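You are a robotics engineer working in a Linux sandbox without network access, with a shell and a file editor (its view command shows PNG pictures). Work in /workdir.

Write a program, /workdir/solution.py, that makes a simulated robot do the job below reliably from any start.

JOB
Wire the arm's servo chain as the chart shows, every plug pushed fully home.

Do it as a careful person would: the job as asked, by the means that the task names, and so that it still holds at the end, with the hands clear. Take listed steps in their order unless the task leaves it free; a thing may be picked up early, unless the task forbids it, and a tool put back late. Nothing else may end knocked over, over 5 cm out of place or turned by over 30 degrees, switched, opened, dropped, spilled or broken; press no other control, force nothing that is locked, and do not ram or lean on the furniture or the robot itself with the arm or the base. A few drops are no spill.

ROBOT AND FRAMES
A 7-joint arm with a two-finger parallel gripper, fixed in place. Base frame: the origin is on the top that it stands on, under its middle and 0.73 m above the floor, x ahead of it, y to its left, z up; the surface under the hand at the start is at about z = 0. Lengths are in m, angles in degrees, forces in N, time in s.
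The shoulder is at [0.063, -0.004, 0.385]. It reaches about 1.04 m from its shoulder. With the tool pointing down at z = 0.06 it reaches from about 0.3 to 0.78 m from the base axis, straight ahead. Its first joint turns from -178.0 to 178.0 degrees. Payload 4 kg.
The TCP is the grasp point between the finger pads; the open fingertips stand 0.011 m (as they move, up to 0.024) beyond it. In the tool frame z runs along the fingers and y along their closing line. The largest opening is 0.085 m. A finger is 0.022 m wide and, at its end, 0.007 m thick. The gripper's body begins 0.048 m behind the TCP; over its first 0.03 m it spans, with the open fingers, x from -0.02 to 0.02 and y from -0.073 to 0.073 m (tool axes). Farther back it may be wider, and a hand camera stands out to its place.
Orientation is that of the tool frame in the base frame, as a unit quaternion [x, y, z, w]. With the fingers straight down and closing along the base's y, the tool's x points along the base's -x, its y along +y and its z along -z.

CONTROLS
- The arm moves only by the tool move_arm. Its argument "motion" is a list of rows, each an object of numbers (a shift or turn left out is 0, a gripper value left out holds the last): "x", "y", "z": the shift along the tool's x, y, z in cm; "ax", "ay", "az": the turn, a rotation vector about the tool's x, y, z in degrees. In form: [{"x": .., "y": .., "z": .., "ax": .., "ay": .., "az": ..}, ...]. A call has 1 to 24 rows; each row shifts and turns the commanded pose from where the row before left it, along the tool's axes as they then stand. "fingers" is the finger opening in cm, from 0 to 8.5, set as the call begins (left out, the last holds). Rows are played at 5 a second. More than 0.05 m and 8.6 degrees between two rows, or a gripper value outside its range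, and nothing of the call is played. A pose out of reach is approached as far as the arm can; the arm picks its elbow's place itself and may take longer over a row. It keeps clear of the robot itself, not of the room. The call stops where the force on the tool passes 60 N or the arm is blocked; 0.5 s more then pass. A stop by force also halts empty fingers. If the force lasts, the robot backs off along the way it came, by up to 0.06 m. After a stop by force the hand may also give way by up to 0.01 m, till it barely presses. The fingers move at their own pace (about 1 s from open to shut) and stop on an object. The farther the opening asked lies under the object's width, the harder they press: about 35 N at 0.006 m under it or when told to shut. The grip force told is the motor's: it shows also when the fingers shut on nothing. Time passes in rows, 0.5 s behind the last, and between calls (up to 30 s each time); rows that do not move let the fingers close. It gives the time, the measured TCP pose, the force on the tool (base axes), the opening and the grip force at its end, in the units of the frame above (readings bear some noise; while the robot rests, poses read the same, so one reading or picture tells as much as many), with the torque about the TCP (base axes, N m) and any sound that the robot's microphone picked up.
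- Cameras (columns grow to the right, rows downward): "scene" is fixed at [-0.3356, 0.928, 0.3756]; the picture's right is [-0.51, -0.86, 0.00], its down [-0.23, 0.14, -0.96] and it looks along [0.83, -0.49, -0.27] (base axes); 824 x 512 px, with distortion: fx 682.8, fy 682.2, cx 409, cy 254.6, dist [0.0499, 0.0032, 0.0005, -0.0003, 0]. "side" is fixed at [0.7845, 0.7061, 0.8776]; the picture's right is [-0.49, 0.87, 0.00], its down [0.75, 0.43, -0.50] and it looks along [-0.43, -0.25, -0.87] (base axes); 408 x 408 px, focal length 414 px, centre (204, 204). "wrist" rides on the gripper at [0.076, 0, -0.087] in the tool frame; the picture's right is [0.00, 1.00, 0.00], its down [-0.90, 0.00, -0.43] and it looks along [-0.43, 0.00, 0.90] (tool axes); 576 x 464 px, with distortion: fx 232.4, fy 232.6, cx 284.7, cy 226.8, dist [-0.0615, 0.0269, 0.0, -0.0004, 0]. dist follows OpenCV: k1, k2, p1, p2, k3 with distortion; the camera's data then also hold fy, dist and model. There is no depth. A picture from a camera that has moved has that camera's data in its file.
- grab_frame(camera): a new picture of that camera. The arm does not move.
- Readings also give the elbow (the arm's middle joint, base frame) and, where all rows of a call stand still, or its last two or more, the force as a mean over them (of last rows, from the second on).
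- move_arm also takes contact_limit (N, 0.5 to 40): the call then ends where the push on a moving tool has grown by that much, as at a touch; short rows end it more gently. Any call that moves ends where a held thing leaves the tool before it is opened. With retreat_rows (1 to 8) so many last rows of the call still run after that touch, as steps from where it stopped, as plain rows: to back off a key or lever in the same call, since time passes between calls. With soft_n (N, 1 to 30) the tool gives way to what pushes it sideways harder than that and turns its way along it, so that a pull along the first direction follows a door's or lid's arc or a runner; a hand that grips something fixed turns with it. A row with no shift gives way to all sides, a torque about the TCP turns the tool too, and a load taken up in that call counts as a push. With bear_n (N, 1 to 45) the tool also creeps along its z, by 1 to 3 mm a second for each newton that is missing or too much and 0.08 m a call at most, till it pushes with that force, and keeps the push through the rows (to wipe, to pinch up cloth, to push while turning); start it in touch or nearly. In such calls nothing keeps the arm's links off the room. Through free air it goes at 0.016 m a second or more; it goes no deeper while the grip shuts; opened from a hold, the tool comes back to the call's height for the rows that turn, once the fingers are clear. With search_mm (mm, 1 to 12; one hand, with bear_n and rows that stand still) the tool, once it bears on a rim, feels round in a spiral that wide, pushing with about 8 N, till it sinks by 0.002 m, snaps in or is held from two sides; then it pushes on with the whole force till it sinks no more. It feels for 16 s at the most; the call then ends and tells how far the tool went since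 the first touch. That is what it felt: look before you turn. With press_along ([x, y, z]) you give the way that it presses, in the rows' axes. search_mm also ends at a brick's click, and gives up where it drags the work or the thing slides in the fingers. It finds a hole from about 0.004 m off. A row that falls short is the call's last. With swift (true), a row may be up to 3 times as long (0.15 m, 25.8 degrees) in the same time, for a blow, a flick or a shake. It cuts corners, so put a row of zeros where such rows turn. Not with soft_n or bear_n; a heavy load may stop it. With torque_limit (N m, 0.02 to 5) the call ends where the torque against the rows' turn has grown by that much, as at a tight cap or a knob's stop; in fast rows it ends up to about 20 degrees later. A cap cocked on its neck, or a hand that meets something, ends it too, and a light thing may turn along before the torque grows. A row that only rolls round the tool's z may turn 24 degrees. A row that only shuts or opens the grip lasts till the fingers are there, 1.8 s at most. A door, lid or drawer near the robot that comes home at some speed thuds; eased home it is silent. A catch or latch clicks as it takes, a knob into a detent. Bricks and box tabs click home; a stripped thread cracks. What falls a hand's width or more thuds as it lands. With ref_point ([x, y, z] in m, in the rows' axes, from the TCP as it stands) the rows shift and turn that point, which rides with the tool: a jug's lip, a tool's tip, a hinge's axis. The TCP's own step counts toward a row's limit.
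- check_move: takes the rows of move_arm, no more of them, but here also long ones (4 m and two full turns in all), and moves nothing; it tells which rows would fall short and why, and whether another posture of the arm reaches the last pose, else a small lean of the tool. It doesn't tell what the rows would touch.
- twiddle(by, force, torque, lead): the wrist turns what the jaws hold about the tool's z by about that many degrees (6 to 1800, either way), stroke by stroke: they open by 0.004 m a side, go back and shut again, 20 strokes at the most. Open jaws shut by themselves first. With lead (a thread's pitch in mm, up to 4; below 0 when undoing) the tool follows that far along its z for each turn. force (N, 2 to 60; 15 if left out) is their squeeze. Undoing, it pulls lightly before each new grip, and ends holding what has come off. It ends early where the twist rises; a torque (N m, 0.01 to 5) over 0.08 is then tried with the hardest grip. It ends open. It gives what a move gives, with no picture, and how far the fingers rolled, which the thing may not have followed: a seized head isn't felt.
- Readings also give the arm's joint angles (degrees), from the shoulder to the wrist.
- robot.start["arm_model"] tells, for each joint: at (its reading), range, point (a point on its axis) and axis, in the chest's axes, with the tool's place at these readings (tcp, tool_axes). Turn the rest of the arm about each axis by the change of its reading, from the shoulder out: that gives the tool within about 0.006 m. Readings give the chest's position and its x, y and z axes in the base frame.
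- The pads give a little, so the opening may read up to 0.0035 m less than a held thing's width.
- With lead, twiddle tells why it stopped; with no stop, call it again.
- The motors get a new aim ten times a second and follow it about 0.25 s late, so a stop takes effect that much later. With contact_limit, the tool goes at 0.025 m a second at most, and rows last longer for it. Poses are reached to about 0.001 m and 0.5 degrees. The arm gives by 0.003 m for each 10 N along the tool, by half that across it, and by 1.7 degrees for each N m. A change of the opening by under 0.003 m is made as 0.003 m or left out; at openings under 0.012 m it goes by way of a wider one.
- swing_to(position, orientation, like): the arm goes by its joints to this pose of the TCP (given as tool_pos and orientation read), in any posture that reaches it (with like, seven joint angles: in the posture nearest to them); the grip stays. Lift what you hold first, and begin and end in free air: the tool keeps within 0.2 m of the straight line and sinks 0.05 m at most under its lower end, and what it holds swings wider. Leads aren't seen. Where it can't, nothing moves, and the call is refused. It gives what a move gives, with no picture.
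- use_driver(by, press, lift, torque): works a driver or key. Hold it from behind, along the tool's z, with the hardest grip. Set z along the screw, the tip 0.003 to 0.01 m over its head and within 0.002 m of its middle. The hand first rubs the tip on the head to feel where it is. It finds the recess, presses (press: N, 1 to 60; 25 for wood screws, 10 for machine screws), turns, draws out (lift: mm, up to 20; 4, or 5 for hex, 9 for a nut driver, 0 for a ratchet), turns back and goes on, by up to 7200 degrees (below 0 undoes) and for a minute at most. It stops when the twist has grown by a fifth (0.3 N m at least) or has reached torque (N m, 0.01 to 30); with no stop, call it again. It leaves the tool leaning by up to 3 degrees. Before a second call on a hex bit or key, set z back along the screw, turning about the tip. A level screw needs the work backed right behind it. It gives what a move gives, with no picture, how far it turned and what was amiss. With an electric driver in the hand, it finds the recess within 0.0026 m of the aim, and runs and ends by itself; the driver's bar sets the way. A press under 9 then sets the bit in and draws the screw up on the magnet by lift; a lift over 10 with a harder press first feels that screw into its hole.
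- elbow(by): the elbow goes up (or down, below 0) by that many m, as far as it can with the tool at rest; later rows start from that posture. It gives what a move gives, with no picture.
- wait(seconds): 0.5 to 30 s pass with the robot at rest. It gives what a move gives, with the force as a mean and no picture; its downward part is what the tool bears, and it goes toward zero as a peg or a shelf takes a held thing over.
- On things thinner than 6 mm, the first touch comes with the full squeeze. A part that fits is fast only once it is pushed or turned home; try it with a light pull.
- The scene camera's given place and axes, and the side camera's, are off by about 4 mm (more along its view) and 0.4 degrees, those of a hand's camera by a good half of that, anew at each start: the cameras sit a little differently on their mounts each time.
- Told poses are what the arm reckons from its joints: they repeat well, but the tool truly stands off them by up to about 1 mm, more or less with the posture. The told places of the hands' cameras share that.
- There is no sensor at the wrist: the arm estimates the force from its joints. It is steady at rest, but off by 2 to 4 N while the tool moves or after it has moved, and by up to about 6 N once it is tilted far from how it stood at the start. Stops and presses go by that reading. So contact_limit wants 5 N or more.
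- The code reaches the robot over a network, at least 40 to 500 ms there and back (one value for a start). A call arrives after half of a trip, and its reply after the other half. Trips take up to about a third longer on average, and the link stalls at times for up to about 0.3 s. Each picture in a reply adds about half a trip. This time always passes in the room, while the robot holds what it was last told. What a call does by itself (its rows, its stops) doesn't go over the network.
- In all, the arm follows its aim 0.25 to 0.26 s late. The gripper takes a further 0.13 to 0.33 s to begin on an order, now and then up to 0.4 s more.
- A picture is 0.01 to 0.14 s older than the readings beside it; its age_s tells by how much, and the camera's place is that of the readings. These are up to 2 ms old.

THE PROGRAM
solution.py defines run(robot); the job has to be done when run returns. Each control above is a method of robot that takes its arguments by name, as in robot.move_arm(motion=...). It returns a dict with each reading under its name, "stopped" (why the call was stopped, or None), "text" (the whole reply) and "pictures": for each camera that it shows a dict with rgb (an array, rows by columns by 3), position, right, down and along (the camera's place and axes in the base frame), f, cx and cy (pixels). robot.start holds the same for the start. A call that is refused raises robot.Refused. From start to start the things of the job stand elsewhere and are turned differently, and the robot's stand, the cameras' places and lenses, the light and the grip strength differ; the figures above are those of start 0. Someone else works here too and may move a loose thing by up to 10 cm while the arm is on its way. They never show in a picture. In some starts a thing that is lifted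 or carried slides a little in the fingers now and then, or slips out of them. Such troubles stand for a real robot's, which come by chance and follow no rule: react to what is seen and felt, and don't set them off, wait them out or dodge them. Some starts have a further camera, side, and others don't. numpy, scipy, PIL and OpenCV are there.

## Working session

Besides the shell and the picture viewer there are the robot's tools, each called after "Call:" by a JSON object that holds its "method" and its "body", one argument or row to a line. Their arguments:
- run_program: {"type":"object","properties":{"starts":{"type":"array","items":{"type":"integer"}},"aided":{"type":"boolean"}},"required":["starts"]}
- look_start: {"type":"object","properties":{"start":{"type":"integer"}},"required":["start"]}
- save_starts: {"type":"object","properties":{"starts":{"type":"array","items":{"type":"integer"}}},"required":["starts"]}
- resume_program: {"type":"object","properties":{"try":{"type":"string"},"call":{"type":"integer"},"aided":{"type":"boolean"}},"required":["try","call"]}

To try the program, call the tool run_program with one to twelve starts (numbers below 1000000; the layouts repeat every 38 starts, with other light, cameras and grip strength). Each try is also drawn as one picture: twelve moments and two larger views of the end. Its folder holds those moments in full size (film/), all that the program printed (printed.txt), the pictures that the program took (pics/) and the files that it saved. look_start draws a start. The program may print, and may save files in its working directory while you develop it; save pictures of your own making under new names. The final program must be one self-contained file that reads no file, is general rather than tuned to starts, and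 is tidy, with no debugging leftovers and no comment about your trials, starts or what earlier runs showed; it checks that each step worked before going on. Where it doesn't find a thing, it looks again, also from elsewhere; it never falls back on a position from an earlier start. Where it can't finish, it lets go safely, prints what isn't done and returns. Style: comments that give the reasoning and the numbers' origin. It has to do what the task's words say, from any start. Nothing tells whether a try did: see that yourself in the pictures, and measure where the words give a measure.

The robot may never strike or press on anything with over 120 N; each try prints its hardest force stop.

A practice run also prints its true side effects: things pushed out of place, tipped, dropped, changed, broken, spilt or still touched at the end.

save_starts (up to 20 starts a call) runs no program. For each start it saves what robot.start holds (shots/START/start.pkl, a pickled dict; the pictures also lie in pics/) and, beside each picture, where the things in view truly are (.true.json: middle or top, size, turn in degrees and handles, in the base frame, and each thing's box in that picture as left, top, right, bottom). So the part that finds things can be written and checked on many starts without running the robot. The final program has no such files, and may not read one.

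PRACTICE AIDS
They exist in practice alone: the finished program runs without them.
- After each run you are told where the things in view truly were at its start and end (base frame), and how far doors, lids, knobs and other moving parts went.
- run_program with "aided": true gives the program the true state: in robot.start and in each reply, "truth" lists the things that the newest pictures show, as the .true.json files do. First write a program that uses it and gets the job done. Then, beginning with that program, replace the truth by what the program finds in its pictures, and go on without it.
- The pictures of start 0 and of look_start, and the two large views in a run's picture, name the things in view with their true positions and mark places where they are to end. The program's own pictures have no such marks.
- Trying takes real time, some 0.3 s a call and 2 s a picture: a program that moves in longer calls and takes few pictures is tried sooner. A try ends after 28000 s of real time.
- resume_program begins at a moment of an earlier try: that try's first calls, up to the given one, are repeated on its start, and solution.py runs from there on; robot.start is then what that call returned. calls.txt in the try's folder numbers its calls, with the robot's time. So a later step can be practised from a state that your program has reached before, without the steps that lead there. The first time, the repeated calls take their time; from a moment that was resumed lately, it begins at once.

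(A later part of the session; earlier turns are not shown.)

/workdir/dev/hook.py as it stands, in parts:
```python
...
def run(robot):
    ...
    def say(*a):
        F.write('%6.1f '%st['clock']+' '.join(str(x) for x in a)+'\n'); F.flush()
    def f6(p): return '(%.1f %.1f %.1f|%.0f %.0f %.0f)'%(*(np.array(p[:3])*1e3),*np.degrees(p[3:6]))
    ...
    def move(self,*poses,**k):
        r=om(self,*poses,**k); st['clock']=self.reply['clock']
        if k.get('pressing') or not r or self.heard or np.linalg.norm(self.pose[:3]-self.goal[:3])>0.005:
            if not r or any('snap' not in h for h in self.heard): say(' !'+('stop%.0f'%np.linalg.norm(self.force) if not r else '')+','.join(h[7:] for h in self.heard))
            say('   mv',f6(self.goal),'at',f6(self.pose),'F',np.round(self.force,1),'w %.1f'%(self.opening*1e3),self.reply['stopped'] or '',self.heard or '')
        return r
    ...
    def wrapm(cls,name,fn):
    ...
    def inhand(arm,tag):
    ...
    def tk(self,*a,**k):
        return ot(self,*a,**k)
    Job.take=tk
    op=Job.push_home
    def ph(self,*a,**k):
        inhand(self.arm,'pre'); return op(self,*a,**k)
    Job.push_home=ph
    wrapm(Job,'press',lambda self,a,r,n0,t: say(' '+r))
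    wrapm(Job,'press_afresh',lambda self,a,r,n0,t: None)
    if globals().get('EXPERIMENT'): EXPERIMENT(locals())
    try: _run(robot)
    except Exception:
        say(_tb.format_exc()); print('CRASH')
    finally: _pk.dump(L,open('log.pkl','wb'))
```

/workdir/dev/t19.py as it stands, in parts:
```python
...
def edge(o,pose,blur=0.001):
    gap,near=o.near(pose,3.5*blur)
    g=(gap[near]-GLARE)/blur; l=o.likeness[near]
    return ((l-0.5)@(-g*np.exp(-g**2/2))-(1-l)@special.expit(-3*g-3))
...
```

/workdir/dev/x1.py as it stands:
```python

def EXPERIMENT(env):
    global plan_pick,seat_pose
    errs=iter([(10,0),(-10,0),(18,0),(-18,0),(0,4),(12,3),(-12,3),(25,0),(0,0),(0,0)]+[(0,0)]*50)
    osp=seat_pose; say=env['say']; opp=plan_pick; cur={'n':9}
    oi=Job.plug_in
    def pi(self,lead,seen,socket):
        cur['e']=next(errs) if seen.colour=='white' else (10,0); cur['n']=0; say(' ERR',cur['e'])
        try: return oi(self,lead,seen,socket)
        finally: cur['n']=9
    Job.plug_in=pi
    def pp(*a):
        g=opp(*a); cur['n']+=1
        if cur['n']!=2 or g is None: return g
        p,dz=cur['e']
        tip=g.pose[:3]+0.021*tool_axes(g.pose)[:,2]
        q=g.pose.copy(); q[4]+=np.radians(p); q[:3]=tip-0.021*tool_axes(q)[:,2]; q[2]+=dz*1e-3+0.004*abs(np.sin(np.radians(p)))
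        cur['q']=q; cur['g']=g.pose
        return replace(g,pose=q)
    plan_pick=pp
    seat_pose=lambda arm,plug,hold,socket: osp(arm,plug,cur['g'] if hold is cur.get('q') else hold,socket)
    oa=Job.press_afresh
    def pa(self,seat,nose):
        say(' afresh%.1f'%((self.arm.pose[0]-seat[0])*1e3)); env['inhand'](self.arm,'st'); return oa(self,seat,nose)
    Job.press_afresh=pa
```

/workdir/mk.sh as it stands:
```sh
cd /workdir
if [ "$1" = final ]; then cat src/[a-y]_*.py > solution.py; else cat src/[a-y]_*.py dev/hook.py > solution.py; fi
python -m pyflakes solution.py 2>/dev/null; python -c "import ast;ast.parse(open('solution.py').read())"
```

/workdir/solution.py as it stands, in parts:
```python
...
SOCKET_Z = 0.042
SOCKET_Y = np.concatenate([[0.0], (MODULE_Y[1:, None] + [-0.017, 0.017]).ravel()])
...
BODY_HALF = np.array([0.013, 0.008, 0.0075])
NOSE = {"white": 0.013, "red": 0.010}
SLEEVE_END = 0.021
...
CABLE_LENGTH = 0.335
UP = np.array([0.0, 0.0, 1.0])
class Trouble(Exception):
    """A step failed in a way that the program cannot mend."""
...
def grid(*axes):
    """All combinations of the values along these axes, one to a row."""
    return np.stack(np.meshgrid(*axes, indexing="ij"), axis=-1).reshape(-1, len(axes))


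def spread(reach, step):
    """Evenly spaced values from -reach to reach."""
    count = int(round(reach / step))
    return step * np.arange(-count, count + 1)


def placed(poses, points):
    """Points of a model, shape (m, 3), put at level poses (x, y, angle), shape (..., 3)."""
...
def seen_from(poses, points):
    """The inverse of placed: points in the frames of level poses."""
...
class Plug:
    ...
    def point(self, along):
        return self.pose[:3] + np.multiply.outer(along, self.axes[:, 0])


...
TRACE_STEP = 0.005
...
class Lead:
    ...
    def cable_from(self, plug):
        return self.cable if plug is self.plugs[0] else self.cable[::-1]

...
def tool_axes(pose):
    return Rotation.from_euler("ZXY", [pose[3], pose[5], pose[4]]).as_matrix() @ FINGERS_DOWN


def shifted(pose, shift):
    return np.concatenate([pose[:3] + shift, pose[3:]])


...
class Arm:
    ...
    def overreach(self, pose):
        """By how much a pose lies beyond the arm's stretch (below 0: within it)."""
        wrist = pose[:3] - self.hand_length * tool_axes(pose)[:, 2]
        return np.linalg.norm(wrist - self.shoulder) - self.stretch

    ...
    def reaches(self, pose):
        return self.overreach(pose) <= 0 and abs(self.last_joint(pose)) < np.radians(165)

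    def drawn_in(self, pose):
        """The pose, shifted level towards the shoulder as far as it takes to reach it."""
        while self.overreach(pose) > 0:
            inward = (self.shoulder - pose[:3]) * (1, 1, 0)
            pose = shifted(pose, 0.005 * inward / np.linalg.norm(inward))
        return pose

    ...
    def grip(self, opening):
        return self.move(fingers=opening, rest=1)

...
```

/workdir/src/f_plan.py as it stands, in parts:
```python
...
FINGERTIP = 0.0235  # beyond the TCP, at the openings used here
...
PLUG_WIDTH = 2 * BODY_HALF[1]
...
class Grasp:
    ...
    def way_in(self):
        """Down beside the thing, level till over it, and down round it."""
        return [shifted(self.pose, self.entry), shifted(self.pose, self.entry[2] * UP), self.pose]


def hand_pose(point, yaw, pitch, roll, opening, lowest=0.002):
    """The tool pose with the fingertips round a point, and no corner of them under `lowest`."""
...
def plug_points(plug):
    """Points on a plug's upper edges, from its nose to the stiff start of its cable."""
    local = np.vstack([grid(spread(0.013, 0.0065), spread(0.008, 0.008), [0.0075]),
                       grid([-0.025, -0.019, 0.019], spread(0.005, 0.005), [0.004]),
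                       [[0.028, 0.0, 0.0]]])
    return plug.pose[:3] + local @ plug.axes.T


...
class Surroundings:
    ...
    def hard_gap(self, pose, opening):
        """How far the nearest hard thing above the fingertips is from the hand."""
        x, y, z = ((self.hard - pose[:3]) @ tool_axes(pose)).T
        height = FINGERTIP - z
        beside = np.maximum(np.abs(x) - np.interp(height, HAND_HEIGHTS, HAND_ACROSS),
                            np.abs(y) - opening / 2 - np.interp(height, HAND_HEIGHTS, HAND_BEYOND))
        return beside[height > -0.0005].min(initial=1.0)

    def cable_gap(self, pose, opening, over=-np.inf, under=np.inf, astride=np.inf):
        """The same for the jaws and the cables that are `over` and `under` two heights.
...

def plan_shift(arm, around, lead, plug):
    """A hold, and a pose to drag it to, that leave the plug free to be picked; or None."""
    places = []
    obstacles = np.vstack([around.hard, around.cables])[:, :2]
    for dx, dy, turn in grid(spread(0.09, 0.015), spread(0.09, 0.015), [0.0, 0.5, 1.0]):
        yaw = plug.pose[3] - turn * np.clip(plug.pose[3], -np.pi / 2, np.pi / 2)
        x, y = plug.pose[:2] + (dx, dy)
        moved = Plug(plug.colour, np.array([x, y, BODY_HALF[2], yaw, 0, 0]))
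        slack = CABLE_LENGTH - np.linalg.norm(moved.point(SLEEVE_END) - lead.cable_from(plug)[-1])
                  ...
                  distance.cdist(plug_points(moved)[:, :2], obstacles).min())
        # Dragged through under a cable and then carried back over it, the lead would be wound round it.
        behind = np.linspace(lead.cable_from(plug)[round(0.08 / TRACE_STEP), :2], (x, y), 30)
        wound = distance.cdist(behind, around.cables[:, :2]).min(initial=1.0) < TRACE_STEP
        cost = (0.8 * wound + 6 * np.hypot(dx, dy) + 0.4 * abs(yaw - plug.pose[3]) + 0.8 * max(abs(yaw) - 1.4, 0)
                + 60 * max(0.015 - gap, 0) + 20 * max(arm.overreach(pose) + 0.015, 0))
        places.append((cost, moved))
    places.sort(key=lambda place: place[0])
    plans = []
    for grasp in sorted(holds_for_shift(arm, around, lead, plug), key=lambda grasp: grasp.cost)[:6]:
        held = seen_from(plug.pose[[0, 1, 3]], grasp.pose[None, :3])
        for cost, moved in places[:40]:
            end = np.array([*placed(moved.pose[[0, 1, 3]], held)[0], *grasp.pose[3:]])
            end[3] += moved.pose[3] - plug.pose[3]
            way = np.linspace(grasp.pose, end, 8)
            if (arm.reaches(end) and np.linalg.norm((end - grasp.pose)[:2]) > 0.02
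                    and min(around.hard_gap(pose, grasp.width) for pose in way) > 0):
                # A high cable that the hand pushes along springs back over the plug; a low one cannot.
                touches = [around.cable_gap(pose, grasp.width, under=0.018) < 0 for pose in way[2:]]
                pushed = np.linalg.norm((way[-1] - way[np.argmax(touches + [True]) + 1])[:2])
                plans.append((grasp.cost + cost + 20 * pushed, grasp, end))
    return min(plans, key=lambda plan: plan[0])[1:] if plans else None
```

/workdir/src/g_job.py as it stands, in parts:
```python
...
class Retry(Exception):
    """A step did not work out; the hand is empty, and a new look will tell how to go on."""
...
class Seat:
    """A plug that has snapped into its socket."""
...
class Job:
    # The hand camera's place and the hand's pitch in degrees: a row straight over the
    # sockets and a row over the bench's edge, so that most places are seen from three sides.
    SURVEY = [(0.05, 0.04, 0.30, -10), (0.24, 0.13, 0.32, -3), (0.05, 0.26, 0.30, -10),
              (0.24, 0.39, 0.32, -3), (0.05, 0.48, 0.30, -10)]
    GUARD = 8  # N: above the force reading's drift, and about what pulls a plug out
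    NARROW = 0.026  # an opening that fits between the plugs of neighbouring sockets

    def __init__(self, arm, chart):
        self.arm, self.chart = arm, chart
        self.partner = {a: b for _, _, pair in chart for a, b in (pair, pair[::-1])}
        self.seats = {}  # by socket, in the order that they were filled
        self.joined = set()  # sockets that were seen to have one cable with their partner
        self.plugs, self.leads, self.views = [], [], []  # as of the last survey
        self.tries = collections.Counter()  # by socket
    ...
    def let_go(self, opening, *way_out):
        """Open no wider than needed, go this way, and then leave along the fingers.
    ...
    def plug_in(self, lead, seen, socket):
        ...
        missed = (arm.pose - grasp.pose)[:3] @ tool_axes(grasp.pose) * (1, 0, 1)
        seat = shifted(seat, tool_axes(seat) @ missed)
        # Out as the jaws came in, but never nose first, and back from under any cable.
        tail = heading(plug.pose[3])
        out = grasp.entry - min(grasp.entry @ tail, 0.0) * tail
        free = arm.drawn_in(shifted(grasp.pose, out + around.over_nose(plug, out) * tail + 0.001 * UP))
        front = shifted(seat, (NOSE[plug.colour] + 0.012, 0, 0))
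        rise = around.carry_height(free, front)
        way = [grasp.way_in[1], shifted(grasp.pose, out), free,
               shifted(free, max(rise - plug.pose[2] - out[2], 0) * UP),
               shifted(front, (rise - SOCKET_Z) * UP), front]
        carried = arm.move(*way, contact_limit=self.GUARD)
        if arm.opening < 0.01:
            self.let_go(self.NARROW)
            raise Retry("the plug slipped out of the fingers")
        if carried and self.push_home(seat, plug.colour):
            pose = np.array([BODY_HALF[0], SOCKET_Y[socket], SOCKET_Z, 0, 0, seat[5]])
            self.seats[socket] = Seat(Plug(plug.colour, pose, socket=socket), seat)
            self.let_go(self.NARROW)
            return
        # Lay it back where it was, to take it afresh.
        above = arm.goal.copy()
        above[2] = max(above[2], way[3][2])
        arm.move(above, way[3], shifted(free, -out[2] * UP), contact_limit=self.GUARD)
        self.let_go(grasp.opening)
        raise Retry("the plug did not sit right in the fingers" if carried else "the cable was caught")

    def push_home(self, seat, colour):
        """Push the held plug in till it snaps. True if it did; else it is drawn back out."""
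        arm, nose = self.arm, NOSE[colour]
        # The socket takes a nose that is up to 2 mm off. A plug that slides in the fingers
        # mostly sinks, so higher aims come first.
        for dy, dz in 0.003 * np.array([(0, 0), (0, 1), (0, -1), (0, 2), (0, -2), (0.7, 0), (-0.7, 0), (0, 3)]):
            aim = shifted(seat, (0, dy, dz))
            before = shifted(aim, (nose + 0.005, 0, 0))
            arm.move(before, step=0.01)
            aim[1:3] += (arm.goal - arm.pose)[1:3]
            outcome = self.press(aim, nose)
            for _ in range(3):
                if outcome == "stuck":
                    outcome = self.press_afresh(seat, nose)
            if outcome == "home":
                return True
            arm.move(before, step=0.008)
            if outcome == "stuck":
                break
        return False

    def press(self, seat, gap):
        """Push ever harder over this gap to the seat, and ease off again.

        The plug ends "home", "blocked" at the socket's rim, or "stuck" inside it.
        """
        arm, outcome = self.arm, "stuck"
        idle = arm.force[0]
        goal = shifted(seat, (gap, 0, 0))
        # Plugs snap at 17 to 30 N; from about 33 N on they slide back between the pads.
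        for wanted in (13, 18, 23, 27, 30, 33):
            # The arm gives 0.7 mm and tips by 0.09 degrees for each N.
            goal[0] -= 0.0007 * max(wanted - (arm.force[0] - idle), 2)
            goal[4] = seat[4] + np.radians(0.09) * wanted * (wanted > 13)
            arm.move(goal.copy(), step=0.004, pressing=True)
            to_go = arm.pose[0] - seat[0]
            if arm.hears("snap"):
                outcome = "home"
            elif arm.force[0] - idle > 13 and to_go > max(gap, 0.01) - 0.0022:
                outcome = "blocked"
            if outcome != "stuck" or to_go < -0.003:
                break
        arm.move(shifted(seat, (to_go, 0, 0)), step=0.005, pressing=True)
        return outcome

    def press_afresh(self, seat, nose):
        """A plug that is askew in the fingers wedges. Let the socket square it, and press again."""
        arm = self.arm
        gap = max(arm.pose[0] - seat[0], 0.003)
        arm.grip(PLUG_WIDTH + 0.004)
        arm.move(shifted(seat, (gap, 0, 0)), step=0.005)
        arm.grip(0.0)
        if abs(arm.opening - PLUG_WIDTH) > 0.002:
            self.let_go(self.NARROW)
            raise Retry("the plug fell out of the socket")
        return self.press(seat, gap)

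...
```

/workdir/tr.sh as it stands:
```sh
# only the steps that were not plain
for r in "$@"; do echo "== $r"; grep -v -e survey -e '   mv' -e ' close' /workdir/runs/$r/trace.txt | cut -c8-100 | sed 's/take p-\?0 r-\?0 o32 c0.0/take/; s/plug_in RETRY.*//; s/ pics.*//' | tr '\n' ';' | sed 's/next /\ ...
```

```bash
cd /workdir; sh tr.sh 017_start13 017_start11
```

```text
== 017_start13

3<-(79 280 8|-7); ERR (10, 0); take p10 r0 o32 c0.0 w16.0; pre#13 [-7 -0 23 y0 t79]; stuck; afresh5.4; st#14 [-7 1 23 y-0 t81]; stuck; afresh2.4; st#15 [-6 1 21 y0 t86]; home;
6<-(80 325 8|-38); ERR (-10, 0); take p-10 r0 o32 c0.0 w16.0; pre#23 [-8 1 20 y-1 t100]; blocked; blocked; stuck; afresh5.8; st#24 [-7 0 21 y-0 t98]; home;
4<-(128 374 8|1); ERR (18, 0); take p18 r0 o32 c0.0 w16.0; pre#32 [-6 1 25 y-1 t72]; stuck; afresh1.3; st#33 [-1 1 27 y0 t48];press_afresh RETRY the plug fell out of the socket;;
4<-(31 251 8|1); ERR (-18, 0); take p-12 r0 o32 c0.1 w16.0; pre#41 [-9 0 20 y-1 t109]; blocked; blocked; blocked; blocked; stuck; afresh8.5; st#42 [-9 0 21 y-0 t108];press_afresh RETRY the plug fell out of the socket;;
1<-(97 66 8|-19); ERR (10, 0); take p10 r0 o32 c0.0 w16.0; pre#50 [-6 0 23 y-0 t80]; stuck; afresh6.3; st#51 [-7 0 23 y0 t80];press_afresh RETRY the plug fell out of the socket;;
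7<-(114 415 8|-66); ERR (0, 4); take w16.0; pre#59 [-6 1 25]; home;
4<-(28 242 8|25); take p15 r0 o32 c0.3 w16.0; shifted to (79.8 265.2 185.1|25 15 -0);
4<-(57 258 8|27); ERR (12, 3); take p12 r0 o32 c0.0 w16.0; pre#74 [-6 1 25 y-0 t74]; stuck; afresh6.0; st#75 [-4 1 26 y-0 t60];press_afresh RETRY the plug fell out of the socket;;
4<-(31 233 8|42); ERR (-12, 3); take p0 r0 o20 c0.5 w3.2; shifted to (58.5 256.6 190.1|35 -0 -0);
4<-(73 265 8|34); take w16.0; shifted to (76.0 266.9 189.8|35 0 -0);
4<-(104 263 8|40); ERR (25, 0); take p25 r0 o32 c0.0 w16.0; pre#97 [-7 1 25 y-0 t60]; stuck; afresh-6.8; st#98 [0 0 28 y-0 t25];press_afresh RETRY the plug fell out of the socket;;
8<-(157 518 8|17); ERR (0, 0); take p-6 r0 o32 c0.9 w16.0; pre#106 [-10 0 20]; home;
9<-(118 571 8|-60); ERR (0, 0); take p0 r8 o32 c0.3 w16.0; shifted to (99.7 557.1 188.6|-60 -0 8);
9<-(104 526 8|-59); ERR (0, 0); take w16.0; pre#121 [-6 1 21]; home;
0<-(62 15 8|31); ERR (10, 0); take p10 r0 o32 c0.0 w16.0; pre#129 [-6 0 23 y0 t80]; blocked; stuck; afresh5.8; st#130 [-6 -0 23 y0 t80]; home;
1<-(30 98 8|-15); ERR (10, 0); take p22 r15 o32 c1.9 w16.8; pre#138 [-4 1 29 y1 t81]; stuck; afresh-6.7; st#139 [5 0 33 y0 t40];press_afresh RETRY the plug fell out of the socket;;
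1<-(19 68 8|-15); take p0 r0 o20 c0.5 w2.9; shifted to (53.4 57.6 190.1|-17 -0 -0);
1<-(59 58 8|-21); ERR (10, 0); take p10 r0 o32 c0.0 w16.0; pre#154 [-7 0 22 y0 t80]; blocked; stuck; afresh5.9; st#155 [-7 0 23 y0 t81]; home;
5<-(76 153 8|-2); ERR (0, 0); take w16.0; pre#163 [-8 1 22]; home;
2<-(69 112 8|50); ERR (0, 0); take p6 r0 o32 c0.1 w16.0; pre#171 [-7 0 22]; home;
4<-(31 230 8|46); ERR (0, 0); take p0 r0 o20 c0.5 w2.4; shifted to (57.3 255.0 190.1|39 -0 0);
4<-(60 248 10|26); take w16.0; shifted to (62.8 249.1 190.0|26 -0 0);
4<-(74 234 8|37); ERR (0, 0); take p6 r0 o32 c0.1 w16.0; pre#193 [-6 1 21 y-0 t82]; stuck; afresh4.5; st#194 [-5 1 21 y-0 t82]; stuck; afresh-0.5; st#195 [-6 1 21 y-0 t87]; home;
== 017_start11

1<-(171 63 8|16); ERR (10, 0); take p10 r0 o32 c0.0 w16.0; pre#13 [-5 0 22 y-0 t80]; stuck; afresh6.4; st#14 [-5 0 23 y0 t80];press_afresh RETRY the plug fell out of the socket;;
0<-(164 -11 8|79); ERR (10, 0); take p10 r0 o32 c0.0 w16.0; pre#22 [-6 -0 22 y0 t80]; stuck; afresh7.0; st#23 [-6 0 23 y-0 t80]; home;
1<-(37 86 8|-15); ERR (10, 0); take p10 r0 o32 c0.0 w16.0; pre#31 [-4 -0 22 y-0 t80]; blocked; stuck; afresh6.0; st#32 [-5 -0 23 y0 t80];press_afresh RETRY the plug fell out of the socket;;
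1<-(22 87 8|-13); take p15 r0 o32 c0.3 w16.0; shifted to (77.5 73.6 185.3|-13 15 0);
1<-(62 75 8|-25); ERR (10, 0); take p10 r0 o32 c0.0 w16.0; pre#47 [-5 1 23 y-1 t80]; stuck; afresh5.7; st#48 [-5 -0 22 y-0 t80]; stuck; afresh-0.2; st#49 [-1 0 25 y0 t98]; home;
3<-(123 283 8|-7); ERR (10, 0); take p10 r0 o32 c0.0 w16.0; pre#57 [-6 1 22 y0 t80]; stuck; afresh5.4; st#58 [-6 0 23 y0 t80]; stuck; afresh0.4; st#59 [-5 0 19 y-0 t87]; home;
6<-(119 331 8|-58); ERR (-10, 0); take p-10 r0 o32 c0.0 w16.0; pre#67 [-6 -0 20 y-0 t102]; blocked; blocked; stuck; afresh6.8; st#68 [-5 -0 21 y0 t101]; home;
4<-(138 379 8|15); ERR (18, 0); take p18 r0 o32 c0.0 w16.0; pre#76 [-5 -0 24 y0 t72]; blocked; blocked; blocked; stuck; afresh8.2; st#77 [-4 0 24 y-0 t69];press_afresh RETRY the plug fell out of the socket;;
8<-(119 501 8|-0); ERR (-18, 0); take p-18 r0 o32 c0.0 w16.0; pre#85 [-6 -0 20 y-0 t108]; blocked; blocked; blocked; blocked; stuck; afresh7.7; st#86 [-5 -0 20 y0 t107];press_afresh RETRY the plug fell out of the socket;;
9<-(108 555 8|-51); ERR (0, 4); take p12 r0 o32 c0.2 w16.0; pre#94 [-5 -0 25]; home;
8<-(35 434 8|9); ERR (12, 3); take p12 r0 o32 c0.0 w16.0; pre#102 [-6 0 24 y0 t70]; blocked; blocked; stuck; afresh6.2; st#103 [-3 1 25 y0 t58];press_afresh RETRY the plug fell out of the socket;;
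8<-(28 436 8|12); take p0 r0 o32 c0.1 w16.0; shifted to (40.5 438.5 189.9|12 -0 0);
8<-(56 406 8|26); ERR (-12, 3); take p-12 r0 o32 c0.0 w16.0; pre#118 [-7 0 23 y0 t102]; blocked; blocked; stuck; afresh8.1; st#119 [-7 -0 24 y0 t100]; home;
7<-(128 403 8|-63); ERR (25, 0); take p25 r0 o32 c0.0 w16.0; pre#127 [-5 0 25 y-0 t65]; stuck; afresh3.6; st#128 [-1 -0 26 y-0 t50];press_afresh RETRY the plug fell out of the socket;;
5<-(70 175 8|6); ERR (0, 0); take p0 r0 o32 c0.3 w16.0 e-8,-14,12; pre#136 [-6 -0 21]; home;
2<-(70 130 8|43); ERR (0, 0); take w16.0; pre#144 [-6 -0 22]; home;
7<-(26 391 8|-21); ERR (0, 0); take p6 r0 o26 c1.4 w16.0; pre#152 [-11 0 22]; home;
4<-(29 232 8|33); ERR (0, 0); take p15 r0 o25 c0.4 w16.0; shifted to (76.0 263.1 185.2|33 15 -0);
4<-(57 246 8|34); take w16.0; shifted to (60.0 247.8 190.1|34 0 0);
4<-(87 248 8|42); ERR (0, 0); take p0 r0 o32 c0.1 w16.0; pre#174 [-6 -0 21 y0 t85]; stuck; afresh5.6; st#175 [-6 1 20 y-0 t85]; home;
```

```bash
cd /workdir; python - <<'E'
p='src/f_plan.py'; s=open(p).read()
a=s.index('def plan_shift'); b=s.index('    plans = []\n')
s=s[:a]+'''def free_places(arm, around, lead, plug):
    """Ways to lay a plug nearby so that it can be picked, with their costs, the best first."""
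    places = []
    cable = lead.cable_from(plug)
    obstacles = np.vstack([around.hard, around.cables])[:, :2]
    for dx, dy, turn in grid(spread(0.09, 0.015), spread(0.09, 0.015), [0.0, 0.5, 1.0]):
        yaw = plug.pose[3] - turn * np.clip(plug.pose[3], -np.pi / 2, np.pi / 2)
        x, y = plug.pose[:2] + (dx, dy)
        moved = Plug(plug.colour, np.array([x, y, BODY_HALF[2], yaw, 0, 0]))
        slack = CABLE_LENGTH - np.linalg.norm(moved.point(SLEEVE_END) - cable[-1])
        if not (0.055 < x < 0.21 and -0.03 < y < 0.59) or np.hypot(dx, dy) < 0.02 or slack < 0.08:
            continue
        pose = hand_pose(moved.point(0.004), yaw, 0, 0, 0.032)
        gap = min(around.hard_gap(pose, 0.032), around.cable_gap(pose, 0.032),
                  distance.cdist(plug_points(moved)[:, :2], obstacles).min())
        # Dragged through under a cable and carried back over it, the lead would be wound round it.
        behind = np.linspace(cable[round(0.08 / TRACE_STEP), :2], (x, y), 30)
        wound = distance.cdist(behind, around.cables[:, :2]).min(initial=1.0) < TRACE_STEP
        cost = (6 * np.hypot(dx, dy) + 0.4 * abs(yaw - plug.pose[3]) + 0.8 * max(abs(yaw) - 1.4, 0)
                + 60 * max(0.015 - gap, 0) + 20 * max(arm.overreach(pose) + 0.015, 0) + 0.8 * wound)
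        places.append((cost, moved))
    return sorted(places, key=lambda place: place[0])


def carried_to(hold, plug, moved):
    """Where the tool goes from its hold on a lead to take the plug, level, to another place."""
    held = seen_from(plug.pose[[0, 1, 3]], hold[None, :3])
    return np.array([*placed(moved.pose[[0, 1, 3]], held)[0], hold[3] + moved.pose[3] - plug.pose[3], *hold[4:]])


def plan_shift(arm, around, lead, plug):
    """A hold, and a pose to drag it to, that leave the plug free to be picked; or None."""
    places = free_places(arm, around, lead, plug)
'''+s[b:]
s=s.replace('''        held = seen_from(plug.pose[[0, 1, 3]], grasp.pose[None, :3])
        for cost, moved in places[:40]:
            end = np.array([*placed(moved.pose[[0, 1, 3]], held)[0], *grasp.pose[3:]])
            end[3] += moved.pose[3] - plug.pose[3]
''','''        for cost, moved in places[:40]:
            end = carried_to(grasp.pose, plug, moved)
''')
s+='''

def plan_squaring(arm, around, seat):
    """A free place before a socket to press the held plug on the bench: the tool's pose, or None."""
    lying = BODY_HALF[2] * np.cos(seat[5]) + BODY_HALF[1] * abs(np.sin(seat[5]))
    for dx, dy in sorted(grid(np.arange(0.04, 0.13, 0.01), spread(0.03, 0.01)), key=np.linalg.norm):
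        plug = Plug("white", np.array([BODY_HALF[0] + dx, seat[1] + dy, lying, 0, 0, 0]))
        pose = shifted(seat, (dx, dy, lying - SOCKET_Z))
        room = distance.cdist(plug_points(plug)[:, :2], np.vstack([around.hard, around.cables])[:, :2]).min()
        if (min(room - 0.002, around.hard_gap(pose, PLUG_WIDTH), around.cable_gap(pose, PLUG_WIDTH)) > 0.003
                and arm.reaches(pose)):
            return pose
    return None
'''
open(p,'w').write(s)

p='src/g_job.py'; s=open(p).read()
a=s.index('    def push_home'); b=s.index('    def press(self')
s=s[:a]+'''    def turn_over(self, lead, plug, hold, way_out, roll):
        """Right a held plug that lay on its side, as it does where its loop stands on edge.

        Drawn away from its mate the loop lies flat, and let go just over the bench the plug follows it.
        """
        arm, around, mate = self.arm, self.around(plug), lead.mate(plug)
        ends = [(cost - 15 * min(np.linalg.norm(moved.pose[:2] - mate.pose[:2]), 0.12), carried_to(hold, plug, moved))
                for cost, moved in free_places(arm, around, lead, plug)]
        end = min(ends, key=lambda end: end[0], default=(0.0, hold))[1]
        tips = end[:3] + FINGERTIP * tool_axes(end)[:, 2] + 0.014 * UP
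        drop = arm.drawn_in(hand_pose(tips, end[3], end[4], roll, self.NARROW))
        over = np.array([*drop[:2], way_out[-1][2], *drop[3:]])
        arm.move(*way_out, over, drop, contact_limit=self.GUARD)
        self.let_go(0.04)

    def push_home(self, seat, colour, around):
        """Push the held plug in till it snaps; the pose that did it, or None with the plug drawn back."""
        arm, nose = self.arm, NOSE[colour]
        # The socket takes a nose that is up to 2 mm off and 5 degrees askew.
        for attempt, (dy, dz) in enumerate(((0, 0), (0, 0), (0, 0.003), (0, -0.003), (0.002, 0), (-0.002, 0))):
            if attempt == 1:
                seat = self.square_up(seat, around)
            aim = shifted(seat, (0, dy, dz))
            before = shifted(aim, (nose + 0.005, 0, 0))
            arm.move(before, step=0.01)
            aim[1:3] += (arm.goal - arm.pose)[1:3]
            outcome = self.press(aim, nose)
            for _ in range(2 if attempt else 0):
                if outcome == "stuck" and arm.pose[0] - seat[0] < nose - 0.007:
                    outcome = self.press_afresh(seat)
            if outcome == "home":
                return seat
            arm.move(before, step=0.008)
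            if outcome == "stuck" and attempt:
                break
        return None

    def square_up(self, seat, around):
        """Press the plug flat on the bench, as it may have tilted or slid in the fingers.

        Returns the pose that seats it as it then lies in the hand.
        """
        arm, low = self.arm, plan_squaring(self.arm, around, seat)
        if low is None:
            return seat
        high = np.array([*low[:2], *seat[2:]])
        arm.move(high, contact_limit=self.GUARD)
        arm.grip(arm.opening - 0.0012)  # a quarter of the full squeeze lets it turn between the pads
        arm.move(shifted(low, 0.01 * UP), step=0.015)
        arm.move(shifted(low, -0.003 * UP), step=0.004, pressing=True)
        arm.grip(0.0)
        seat = shifted(seat, (arm.pose[2] - low[2]) * UP)
        arm.move(high, shifted(seat, (0.03, 0, 0)), step=0.02)
        if abs(arm.opening - PLUG_WIDTH) > 0.002:
            self.let_go(self.NARROW)
            raise Retry("the plug slipped out of the fingers")
        return seat

'''+s[b:]
s=s.replace('''    def press_afresh(self, seat, nose):
        """A plug that is askew in the fingers wedges. Let the socket square it, and press again."""''','''    def press_afresh(self, seat):
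        """Let go of a plug that is in deep enough to stay, hold it anew and press again."""''')
a=s.index("        way = [grasp.way_in[1], shifted(grasp.pose, out), free,"); b=s.index("        # Lay it back where")
s=s[:a]+'''        way_out = [grasp.way_in[1], shifted(grasp.pose, out), free,
                   shifted(free, max(rise - plug.pose[2] - out[2], 0) * UP)]
        if plug.colour == "white" and arm.opening < self.ON_SIDE:
            self.turn_over(lead, plug, grasp.pose, way_out, np.radians(30) * (-1) ** self.tries.total())
            raise Retry("the plug lay on its side")
        carried = arm.move(*way_out, shifted(front, (rise - SOCKET_Z) * UP), front, contact_limit=self.GUARD)
        if arm.opening < 0.01:
            self.let_go(self.NARROW)
            raise Retry("the plug slipped out of the fingers")
        seat = self.push_home(seat, plug.colour, around) if carried else None
        if seat is not None:
            pose = np.array([BODY_HALF[0], SOCKET_Y[socket], SOCKET_Z, 0, 0, seat[5]])
            self.seats[socket] = Seat(Plug(plug.colour, pose, socket=socket), seat)
            self.let_go(self.NARROW)
            return
'''+s[b:]
s=s.replace("max(above[2], way[3][2])","max(above[2], way_out[-1][2])").replace("arm.move(above, way[3],","arm.move(above, way_out[-1],")
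s=s.replace('''    NARROW = 0.026''','''    ON_SIDE = 0.01545  # the fingers read 15.9 mm across an upright plug and 15.0 across one on its side
    NARROW = 0.026''')
open(p,'w').write(s)
p='dev/hook.py'; s=open(p).read()
s=s.replace("    if globals().get('EXPERIMENT')","""    def sq(self,a,r,n0,t):
        say(' SQ%.1f'%((r[2]-a[0][2])*1e3) if r is not a[0] else ' noSQ'); inhand(self.arm,'sq')
    wrapm(Job,'square_up',sq)
    wrapm(Job,'turn_over',lambda self,a,r,n0,t: say(' TURNED',f6(self.arm.goal)))
    if globals().get('EXPERIMENT')""")
s=s.replace("wrapm(Job,'press_afresh',lambda self,a,r,n0,t: None)","wrapm(Job,'press_afresh',lambda self,a,r,n0,t: say(' afreshed'))")
open(p,'w').write(s)
p='dev/x1.py'; s=open(p).read()
s=s[:s.index("    oa=Job.press_afresh")]
open(p,'w').write(s)
E
python --version; sh mk.sh; cat dev/x1.py >> solution.py
```

```text
Python 3.13.15
```

Call:
{"method": "run_program", "body": {
  "starts": [13,10],
  "aided": true
}}

```text
start 13: the program ran to its end; ended at 587 s after 270 calls; force stops 0; side effects: none; picture: runs/018_start13/film.png
truly, at the start (base frame, m): power lead middle [0.6, 0.014, 0.003]; power plug middle [0.495, 0.026, 0.008], turned 71.0 degrees; power plug middle [0.511, 0.071, 0.008], turned 71.0 degrees; bus lead middle [0.593, 0.13, 0.003]; bus plug middle [0.487, 0.11, 0.008], turned 88.0 degrees; bus plug middle [0.489, 0.158, 0.008], turned 88.0 degrees; bus lead middle [0.599, 0.295, 0.003]; bus plug middle [0.492, 0.284, 0.008], turned 83.0 degrees; bus plug middle [0.498, 0.332, 0.008], turned 83.0 degrees; bus lead middle [0.645, 0.404, 0.003]; bus plug middle [0.541, 0.377, 0.008], turned 91.0 degrees; bus plug middle [0.54, 0.425, 0.008], turned 91.0 degrees; bus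 lead middle [0.663, 0.574, 0.003]; bus plug middle [0.57, 0.52, 0.008], turned 107.0 degrees; bus plug middle [0.556, 0.566, 0.008], turned 107.0 degrees; wiring chart middle [0.242, 0.164, 0.133], turned 86.0 degrees
truly, at the end (base frame, m): power lead middle [0.562, 0.04, 0.003]; power plug middle [0.461, 0.005, 0.008], turned 92.0 degrees; power plug middle [0.46, 0.092, 0.008], turned 71.0 degrees; bus lead middle [0.593, 0.13, 0.003]; bus plug middle [0.487, 0.11, 0.008], turned 87.0 degrees; bus plug middle [0.489, 0.158, 0.008], turned 88.0 degrees; bus lead middle [0.577, 0.26, 0.003]; bus plug middle [0.472, 0.214, 0.008], turned 101.0 degrees; bus plug middle [0.476, 0.314, 0.008], turned 73.0 degrees; bus lead middle [0.645, 0.404, 0.003]; bus plug middle [0.541, 0.377, 0.008], turned 91.0 degrees; bus plug middle [0.54, 0.425, 0.008], turned 91.0 degrees; bus lead middle [0.663, 0.574, 0.003]; bus plug middle [0.57, 0.52, 0.008], turned 107.0 degrees; bus plug middle [0.556, 0.566, 0.008], turned 107.0 degrees; control board middle [0.405, 0.71, 0.005], turned 93.0 degrees
Looking again: the plug slipped out of the fingers.
Looking again: the plug slipped out of the fingers.
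Looking again: the plug slipped out of the fingers.
Looking again: the plug slipped out of the fingers.
Looking again: the plug slipped out of the fingers.
Looking again: the plug slipped out of the fingers.
Not done: battery DC to controller DC is not plugged in; BUS to 1 IN is not plugged in; 1 OUT to 2 IN is not plugged in; 2 OUT to 3 IN is not plugged in; 3 OUT to 4 IN is not plugged in.

start 10: the program ran to its end; ended at 576 s after 285 calls; force stops 0; side effects: none; picture: runs/018_start10/film.png
truly, at the start (base frame, m): power lead middle [0.632, 0.017, 0.003]; power plug middle [0.526, 0.026, 0.008], turned 72.0 degrees; power plug middle [0.542, 0.072, 0.008], turned 72.0 degrees; bus lead middle [0.645, 0.099, 0.003]; bus plug middle [0.545, 0.137, 0.008], turned 56.0 degrees; bus plug middle [0.571, 0.177, 0.008], turned 56.0 degrees; bus lead middle [0.608, 0.25, 0.003]; bus plug middle [0.504, 0.28, 0.008], turned 61.0 degrees; bus plug middle [0.528, 0.322, 0.008], turned 61.0 degrees; bus lead middle [0.613, 0.425, 0.003]; bus plug middle [0.512, 0.389, 0.008], turned 97.0 degrees; bus plug middle [0.506, 0.436, 0.008], turned 97.0 degrees; bus lead middle [0.563, 0.551, 0.003]; bus plug middle [0.456, 0.539, 0.008], turned 83.0 degrees; bus plug middle [0.462, 0.587, 0.008], turned 83.0 degrees; wiring chart middle [0.233, 0.185, 0.133], turned 93.0 degrees
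truly, at the end (base frame, m): power lead middle [0.56, 0.054, 0.003]; power plug middle [0.459, 0.003, 0.008], turned 108.0 degrees; power plug middle [0.458, 0.088, 0.008], turned 88.0 degrees; bus lead middle [0.645, 0.099, 0.003]; bus plug middle [0.545, 0.137, 0.008], turned 56.0 degrees; bus plug middle [0.571, 0.177, 0.008], turned 56.0 degrees; bus lead middle [0.561, 0.278, 0.003]; bus plug middle [0.462, 0.203, 0.008], turned 119.0 degrees; bus plug middle [0.46, 0.339, 0.008], turned 77.0 degrees; bus lead middle [0.613, 0.425, 0.003]; bus plug middle [0.512, 0.389, 0.008], turned 97.0 degrees; bus plug middle [0.506, 0.436, 0.008], turned 97.0 degrees; bus lead middle [0.563, 0.551, 0.003]; bus plug middle [0.456, 0.539, 0.008], turned 83.0 degrees; bus plug middle [0.462, 0.587, 0.008], turned 83.0 degrees; wiring chart middle [0.233, 0.185, 0.133], turned 93.0 degrees
Looking again: the plug slipped out of the fingers.
Looking again: the plug slipped out of the fingers.
Looking again: the plug slipped out of the fingers.
Looking again: the plug slipped out of the fingers.
Looking again: the plug slipped out of the fingers.
Looking again: the plug slipped out of the fingers.
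Looking again: the plug slipped out of the fingers.
Looking again: the fingers did not close on the lead alone.
Not done: battery DC to controller DC is not plugged in; BUS to 1 IN is not plugged in; 1 OUT to 2 IN is not plugged in; 2 OUT to 3 IN is not plugged in; 3 OUT to 4 IN is not plugged in.
```

```bash
cd /workdir; sh tr.sh 018_start13 018_start10 | sed 's/take p[-0-9]* r0 o32 c0.0 w1[56].[0-9];//'
```

```text
== 018_start13

3<-(79 280 8|-7); ERR (10, 0);  pre#13 [-8 0 22 y0 t80]; stuck; !stop1;square_up RETRY the plug slipped out of the fingers;;
6<-(80 325 8|-39); ERR (-10, 0);  pre#21 [-6 1 21 y-1 t100]; blocked; !stop1;square_up RETRY the plug slipped out of the fingers;;
1<-(97 66 8|-19); ERR (10, 0);  pre#29 [-6 1 23 y0 t80]; blocked; !stop2;square_up RETRY the plug slipped out of the fingers;;
6<-(45 331 8|-11); ERR (18, 0);  pre#37 [-6 0 25 y-0 t72]; stuck; !stop0;square_up RETRY the plug slipped out of the fingers;;
3<-(48 204 8|26); ERR (-18, 0);  pre#45 [-9 1 20 y-0 t108]; blocked; !stop1;square_up RETRY the plug slipped out of the fingers;;
3<-(45 195 8|11); take w16.0; shifted to (47.3 195.4 189.9|11 -0 0);
6<-(48 323 8|-21); take w16.0; shifted to (51.1 322.5 190.1|-21 0 -0);
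0<-(64 15 8|22); ERR (10, 0);  pre#67 [-6 0 23 y-0 t81]; stuck; !stop1;square_up RETRY the plug slipped out of the fingers;;
== 018_start10

1<-(128 66 8|-17); ERR (10, 0);  pre#13 [-6 0 23 y-0 t80]; blocked; !stop2;square_up RETRY the plug slipped out of the fingers;;
0<-(80 6 8|33); ERR (10, 0);  pre#21 [-6 -0 23 y0 t80]; blocked; !stop1;square_up RETRY the plug slipped out of the fingers;;
3<-(91 274 8|-30); ERR (10, 0);  pre#29 [-6 0 23 y0 t80]; stuck; !stop1;square_up RETRY the plug slipped out of the fingers;;
6<-(111 316 8|-52); ERR (-10, 0);  pre#37 [-5 1 21 y-1 t101]; blocked; !stop2;square_up RETRY the plug slipped out of the fingers;;
0<-(46 -0 8|3); ERR (10, 0);  pre#45 [-5 0 22 y-0 t81]; blocked; !stop2;square_up RETRY the plug slipped out of the fingers;;
1<-(44 90 8|-17); ERR (10, 0);  pre#53 [-4 0 23 y-0 t80]; blocked; !stop1;square_up RETRY the plug slipped out of the fingers;;
6<-(45 330 8|-10); ERR (18, 0);  pre#61 [-6 1 24 y1 t72]; stuck; !stop1;square_up RETRY the plug slipped out of the fingers;;
3<-(49 199 8|28); ERR (-18, 0); !stop4; re1;
```

```bash
cd /workdir; grep -B3 -A3 'stop1$' runs/018_start13/trace.txt | cut -c1-260 | head -9; grep 'stopped' runs/018_start10/trace.txt | tail -1 | cut -c1-300
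```

```text
  81.5  stuck
  88.9    mv (56.8 196.0 24.9|-0 0 0) at (58.7 202.5 35.7|0 -0 1) F [-4.6  4.5 21.9] w 17.3  
  90.7    mv (56.8 196.0 24.9|-0 0 0) at (60.7 199.7 39.3|0 -0 0) F [-5.9  2.  28.7] w 9.6  
  92.0  !stop1
  92.0    mv (49.2 195.3 70.5|0 -0 0) at (49.2 195.3 70.5|0 -0 0) F [0.2 0.9 0. ] w 0.0 stopped in row 3: the held thing left the tool; the commanded pose is now the measured one 
  99.1 square_up RETRY the plug slipped out of the fingers pics 14 14
  99.1 plug_in RETRY the plug slipped out of the fingers pics 11 14
--
 150.6  blocked
 528.0    mv (45.4 196.3 40.5|29 -18 0) at (45.4 196.3 40.5|29 -18 0) F [ 3.5 -0.4  1.2] w 32.1 stopped in row 2: the force on the tool changed by as much as was asked; the commanded pose now lies on the row's line, as far along as the tool got 
```

```bash
cd /workdir; cat > dev/x2.py <<'E'

def EXPERIMENT(env):
    ot=Job.take
    def tk(self,g):
        ot(self,g); a=self.arm; out=[]
        for o in (10,0,11.5,0,12.5,0,13.5,0,14.8,0,20,14.8,20,13.5,20,12,0):
            a.grip(o*1e-3); out.append('%s:%.1f/%.1f'%(o,a.opening*1e3,a.reply['finger_force']))
        print(' '.join(out)); a.grip(0.03); raise Trouble('x')
    Job.take=tk
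E
sh mk.sh; cat dev/x2.py >> solution.py
```

```text
(no output)
```

Call:
{"method": "run_program", "body": {
  "starts": [13],
  "aided": true
}}

```text
start 13: the program ran to its end; ended at 103 s after 51 calls; force stops 0; side effects: none; picture: runs/019_start13/film.png
truly, at the start (base frame, m): power lead middle [0.6, 0.014, 0.003]; power plug middle [0.495, 0.026, 0.008], turned 71.0 degrees; power plug middle [0.511, 0.071, 0.008], turned 71.0 degrees; bus lead middle [0.593, 0.13, 0.003]; bus plug middle [0.487, 0.11, 0.008], turned 88.0 degrees; bus plug middle [0.489, 0.158, 0.008], turned 88.0 degrees; bus lead middle [0.599, 0.295, 0.003]; bus plug middle [0.492, 0.284, 0.008], turned 83.0 degrees; bus plug middle [0.498, 0.332, 0.008], turned 83.0 degrees; bus lead middle [0.645, 0.404, 0.003]; bus plug middle [0.541, 0.377, 0.008], turned 91.0 degrees; bus plug middle [0.54, 0.425, 0.008], turned 91.0 degrees; bus lead middle [0.663, 0.574, 0.003]; bus plug middle [0.57, 0.52, 0.008], turned 107.0 degrees; bus plug middle [0.556, 0.566, 0.008], turned 107.0 degrees; wiring chart middle [0.242, 0.164, 0.133], turned 86.0 degrees
truly, at the end (base frame, m): power lead middle [0.6, 0.014, 0.003]; power plug middle [0.495, 0.026, 0.008], turned 71.0 degrees; power plug middle [0.511, 0.071, 0.008], turned 71.0 degrees; bus lead middle [0.593, 0.13, 0.003]; bus plug middle [0.487, 0.11, 0.008], turned 88.0 degrees; bus plug middle [0.489, 0.158, 0.008], turned 88.0 degrees; bus lead middle [0.599, 0.295, 0.003]; bus plug middle [0.492, 0.285, 0.008], turned 83.0 degrees; bus plug middle [0.498, 0.332, 0.008], turned 83.0 degrees; bus lead middle [0.645, 0.404, 0.003]; bus plug middle [0.541, 0.377, 0.008], turned 91.0 degrees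; bus plug middle [0.54, 0.425, 0.008], turned 91.0 degrees; bus lead middle [0.663, 0.574, 0.003]; bus plug middle [0.57, 0.52, 0.008], turned 107.0 degrees; bus plug middle [0.556, 0.566, 0.008], turned 107.0 degrees; wiring chart middle [0.242, 0.164, 0.133], turned 86.0 degrees
10:16.0/25.8 0:16.0/41.6 11.5:16.0/18.2 0:16.0/42.2 12.5:16.0/14.2 0:16.0/41.8 13.5:16.0/7.1 0:16.0/42.0 14.8:16.0/2.9 0:16.0/38.6 20:19.5/0.0 14.8:16.0/3.4 20:19.5/0.0 13.5:16.0/7.9 20:19.5/0.0 12:16.0/15.6 0:16.0/41.9
Stopped: x.
Not done: battery DC to controller DC is not plugged in; BUS to 1 IN is not plugged in; 1 OUT to 2 IN is not plugged in; 2 OUT to 3 IN is not plugged in; 3 OUT to 4 IN is not plugged in.
```

```bash
cd /workdir; sed -i 's/arm.grip(arm.opening - 0.0012)  # a quarter/arm.grip(arm.opening - 0.0035)  # a third/; s/shifted(low, -0.003 \* UP)/shifted(low, -0.005 * UP)/' src/g_job.py; sh mk.sh; cat dev/x1.py >> solution.py
```

```text
(no output)
```

Call:
{"method": "run_program", "body": {
  "starts": [13],
  "aided": true
}}

```text
start 13: the program ran to its end; ended at 1162 s after 557 calls; force stops 0; side effects: none; picture: runs/020_start13/film.png
truly, at the start (base frame, m): power lead middle [0.6, 0.014, 0.003]; power plug middle [0.495, 0.026, 0.008], turned 71.0 degrees; power plug middle [0.511, 0.071, 0.008], turned 71.0 degrees; bus lead middle [0.593, 0.13, 0.003]; bus plug middle [0.487, 0.11, 0.008], turned 88.0 degrees; bus plug middle [0.489, 0.158, 0.008], turned 88.0 degrees; bus lead middle [0.599, 0.295, 0.003]; bus plug middle [0.492, 0.284, 0.008], turned 83.0 degrees; bus plug middle [0.498, 0.332, 0.008], turned 83.0 degrees; bus lead middle [0.645, 0.404, 0.003]; bus plug middle [0.541, 0.377, 0.008], turned 91.0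 degrees; bus plug middle [0.54, 0.425, 0.008], turned 91.0 degrees; bus lead middle [0.663, 0.574, 0.003]; bus plug middle [0.57, 0.52, 0.008], turned 107.0 degrees; bus plug middle [0.556, 0.566, 0.008], turned 107.0 degrees; wiring chart middle [0.242, 0.164, 0.133], turned 86.0 degrees
truly, at the end (base frame, m): power lead middle [0.527, 0.049, 0.022]; power plug middle [0.427, 0.005, 0.042], turned 90.0 degrees; power plug middle [0.427, 0.093, 0.042], turned 90.0 degrees; bus lead middle [0.52, 0.216, 0.023]; bus plug middle [0.426, 0.127, 0.042], turned 90.0 degrees; bus plug middle [0.426, 0.303, 0.042], turned 90.0 degrees; bus lead middle [0.524, 0.269, 0.022]; bus plug middle [0.426, 0.201, 0.042], turned 90.0 degrees; bus plug middle [0.426, 0.337, 0.042], turned 90.0 degrees; bus lead middle [0.521, 0.319, 0.025]; bus plug middle [0.426, 0.235, 0.042], turned 90.0 degrees; bus plug middle [0.426, 0.404, 0.043], turned 89.0 degrees; bus lead middle [0.528, 0.472, 0.022]; bus plug middle [0.426, 0.439, 0.042], turned 90.0 degrees; bus plug middle [0.425, 0.507, 0.042], turned 90.0 degrees; wiring chart middle [0.242, 0.164, 0.133], turned 86.0 degrees
Looking again: the plug did not sit right in the fingers.
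Looking again: the plug did not sit right in the fingers.
The chain is wired, all plugs home.
```

```bash
cd /workdir; sh tr.sh 020_start13 | sed 's/take p[-0-9]* r0 o32 c0.0 w1[56].[0-9];//'; grep -B1 'SQ' runs/020_start13/trace.txt | grep mv | cut -c1-120 | head -4
```

```text
== 020_start13

3<-(79 280 8|-7); ERR (10, 0);  pre#13 [-7 1 24 y-0 t80]; blocked; SQ-0.3; sq#14 [-8 0 21]; home;
6<-(80 326 8|-39); ERR (-10, 0);  pre#22 [-8 1 20 y-0 t100]; blocked; SQ1.7; sq#23 [-7 1 20 y-0 t100]; blocked; blocked; blocked; blocked; blocked;;
6<-(79 326 8|-42); ERR (18, 0);  pre#31 [-5 1 24 y0 t72]; stuck; SQ1.2; sq#32 [-4 1 21 y0 t82]; stuck; stuck; afreshed; home; afreshed;
4<-(128 374 8|1); ERR (-18, 0);  pre#40 [-7 1 19 y-0 t108]; blocked; SQ1.2; sq#41 [-7 0 18 y0 t104]; blocked; blocked; blocked; blocked; blocked;;
5<-(76 153 8|-2); ERR (0, 4); take w16.0; pre#49 [-7 0 25]; home;
2<-(69 111 8|51); ERR (12, 3);  pre#57 [-6 -0 25 y-0 t78]; stuck; SQ1.2; sq#58 [2 -0 20 y-0 t82]; stuck; stuck; afreshed; home; afreshed;
1<-(97 66 8|-19); ERR (10, 0);  pre#66 [-7 0 22 y0 t80]; blocked; SQ-0.1; sq#67 [-8 0 21]; home;
0<-(60 14 8|24); ERR (10, 0);  pre#75 [-7 1 23 y0 t80]; blocked; SQ-0.2; sq#76 [-7 1 21]; home;
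4<-(127 374 8|-3); ERR (-12, 3);  pre#84 [-8 1 23 y-0 t102]; home;
7<-(113 413 8|-63); ERR (25, 0);  pre#92 [-5 1 25 y-0 t65]; stuck; SQ2.9; sq#93 [-2 1 21 y-0 t77]; stuck; home; afreshed;
8<-(157 518 8|17); ERR (0, 0); take p-6 r0 o32 c0.9 w16.0; pre#101 [-12 1 19]; home;
9<-(118 571 8|-61); ERR (0, 0); take p0 r8 o32 c0.3 w16.3; shifted to (99.3 557.7 188.7|-61 -0 8);
9<-(88 542 8|-57); ERR (0, 0); take w16.0; pre#116 [-6 1 21]; home;
  87.6    mv (56.6 196.0 23.3|0 0 0) at (58.5 196.4 28.0|0 -0 0) F [-1.  -0.4  7.4] w 16.0  
 165.3    mv (57.5 332.0 23.4|0 0 0) at (58.1 333.1 30.1|-0 -0 -0) F [-3.9 -3.  11.3] w 16.0  
 278.1    mv (56.9 332.0 23.5|-0 0 0) at (61.3 332.7 29.7|-0 -0 -0) F [ 2.2 -0.9 11.3] w 16.0  
 386.1    mv (56.2 230.0 22.9|0 0 0) at (56.8 231.1 29.1|-0 -1 0) F [-1.8 -2.6 12.3] w 16.0  
```

```bash
cd /workdir; python - <<'E'
p='src/g_job.py'; s=open(p).read()
a=s.index("        arm.move(high, contact_limit=self.GUARD)\n        arm.grip(arm.opening - 0.0035)"); b=s.index("        arm.grip(0.0)\n        seat = shifted(seat, (arm.pose[2]")
s=s[:a]+'''        arm.move(high, contact_limit=self.GUARD)
        arm.move(low, step=0.01, contact_limit=15)
        arm.grip(arm.opening - 0.0022)  # a seventh of the full squeeze lets it turn between the pads
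        arm.move(shifted(low, -0.0035 * UP), step=0.004, pressing=True)
'''+s[b:]
open(p,'w').write(s)
E
sed -i 's/errs=iter(\[.*\]+\[(0,0)\]\*50)/errs=iter([(-10,0),(18,0),(-18,0),(12,3),(25,0),(0,7),(-12,0),(15,0)]+[(0,0)]*50)/; s/else (10,0)/else (-12,0)/' dev/x1.py; sh mk.sh; cat dev/x1.py >> solution.py
```

```text
(no output)
```

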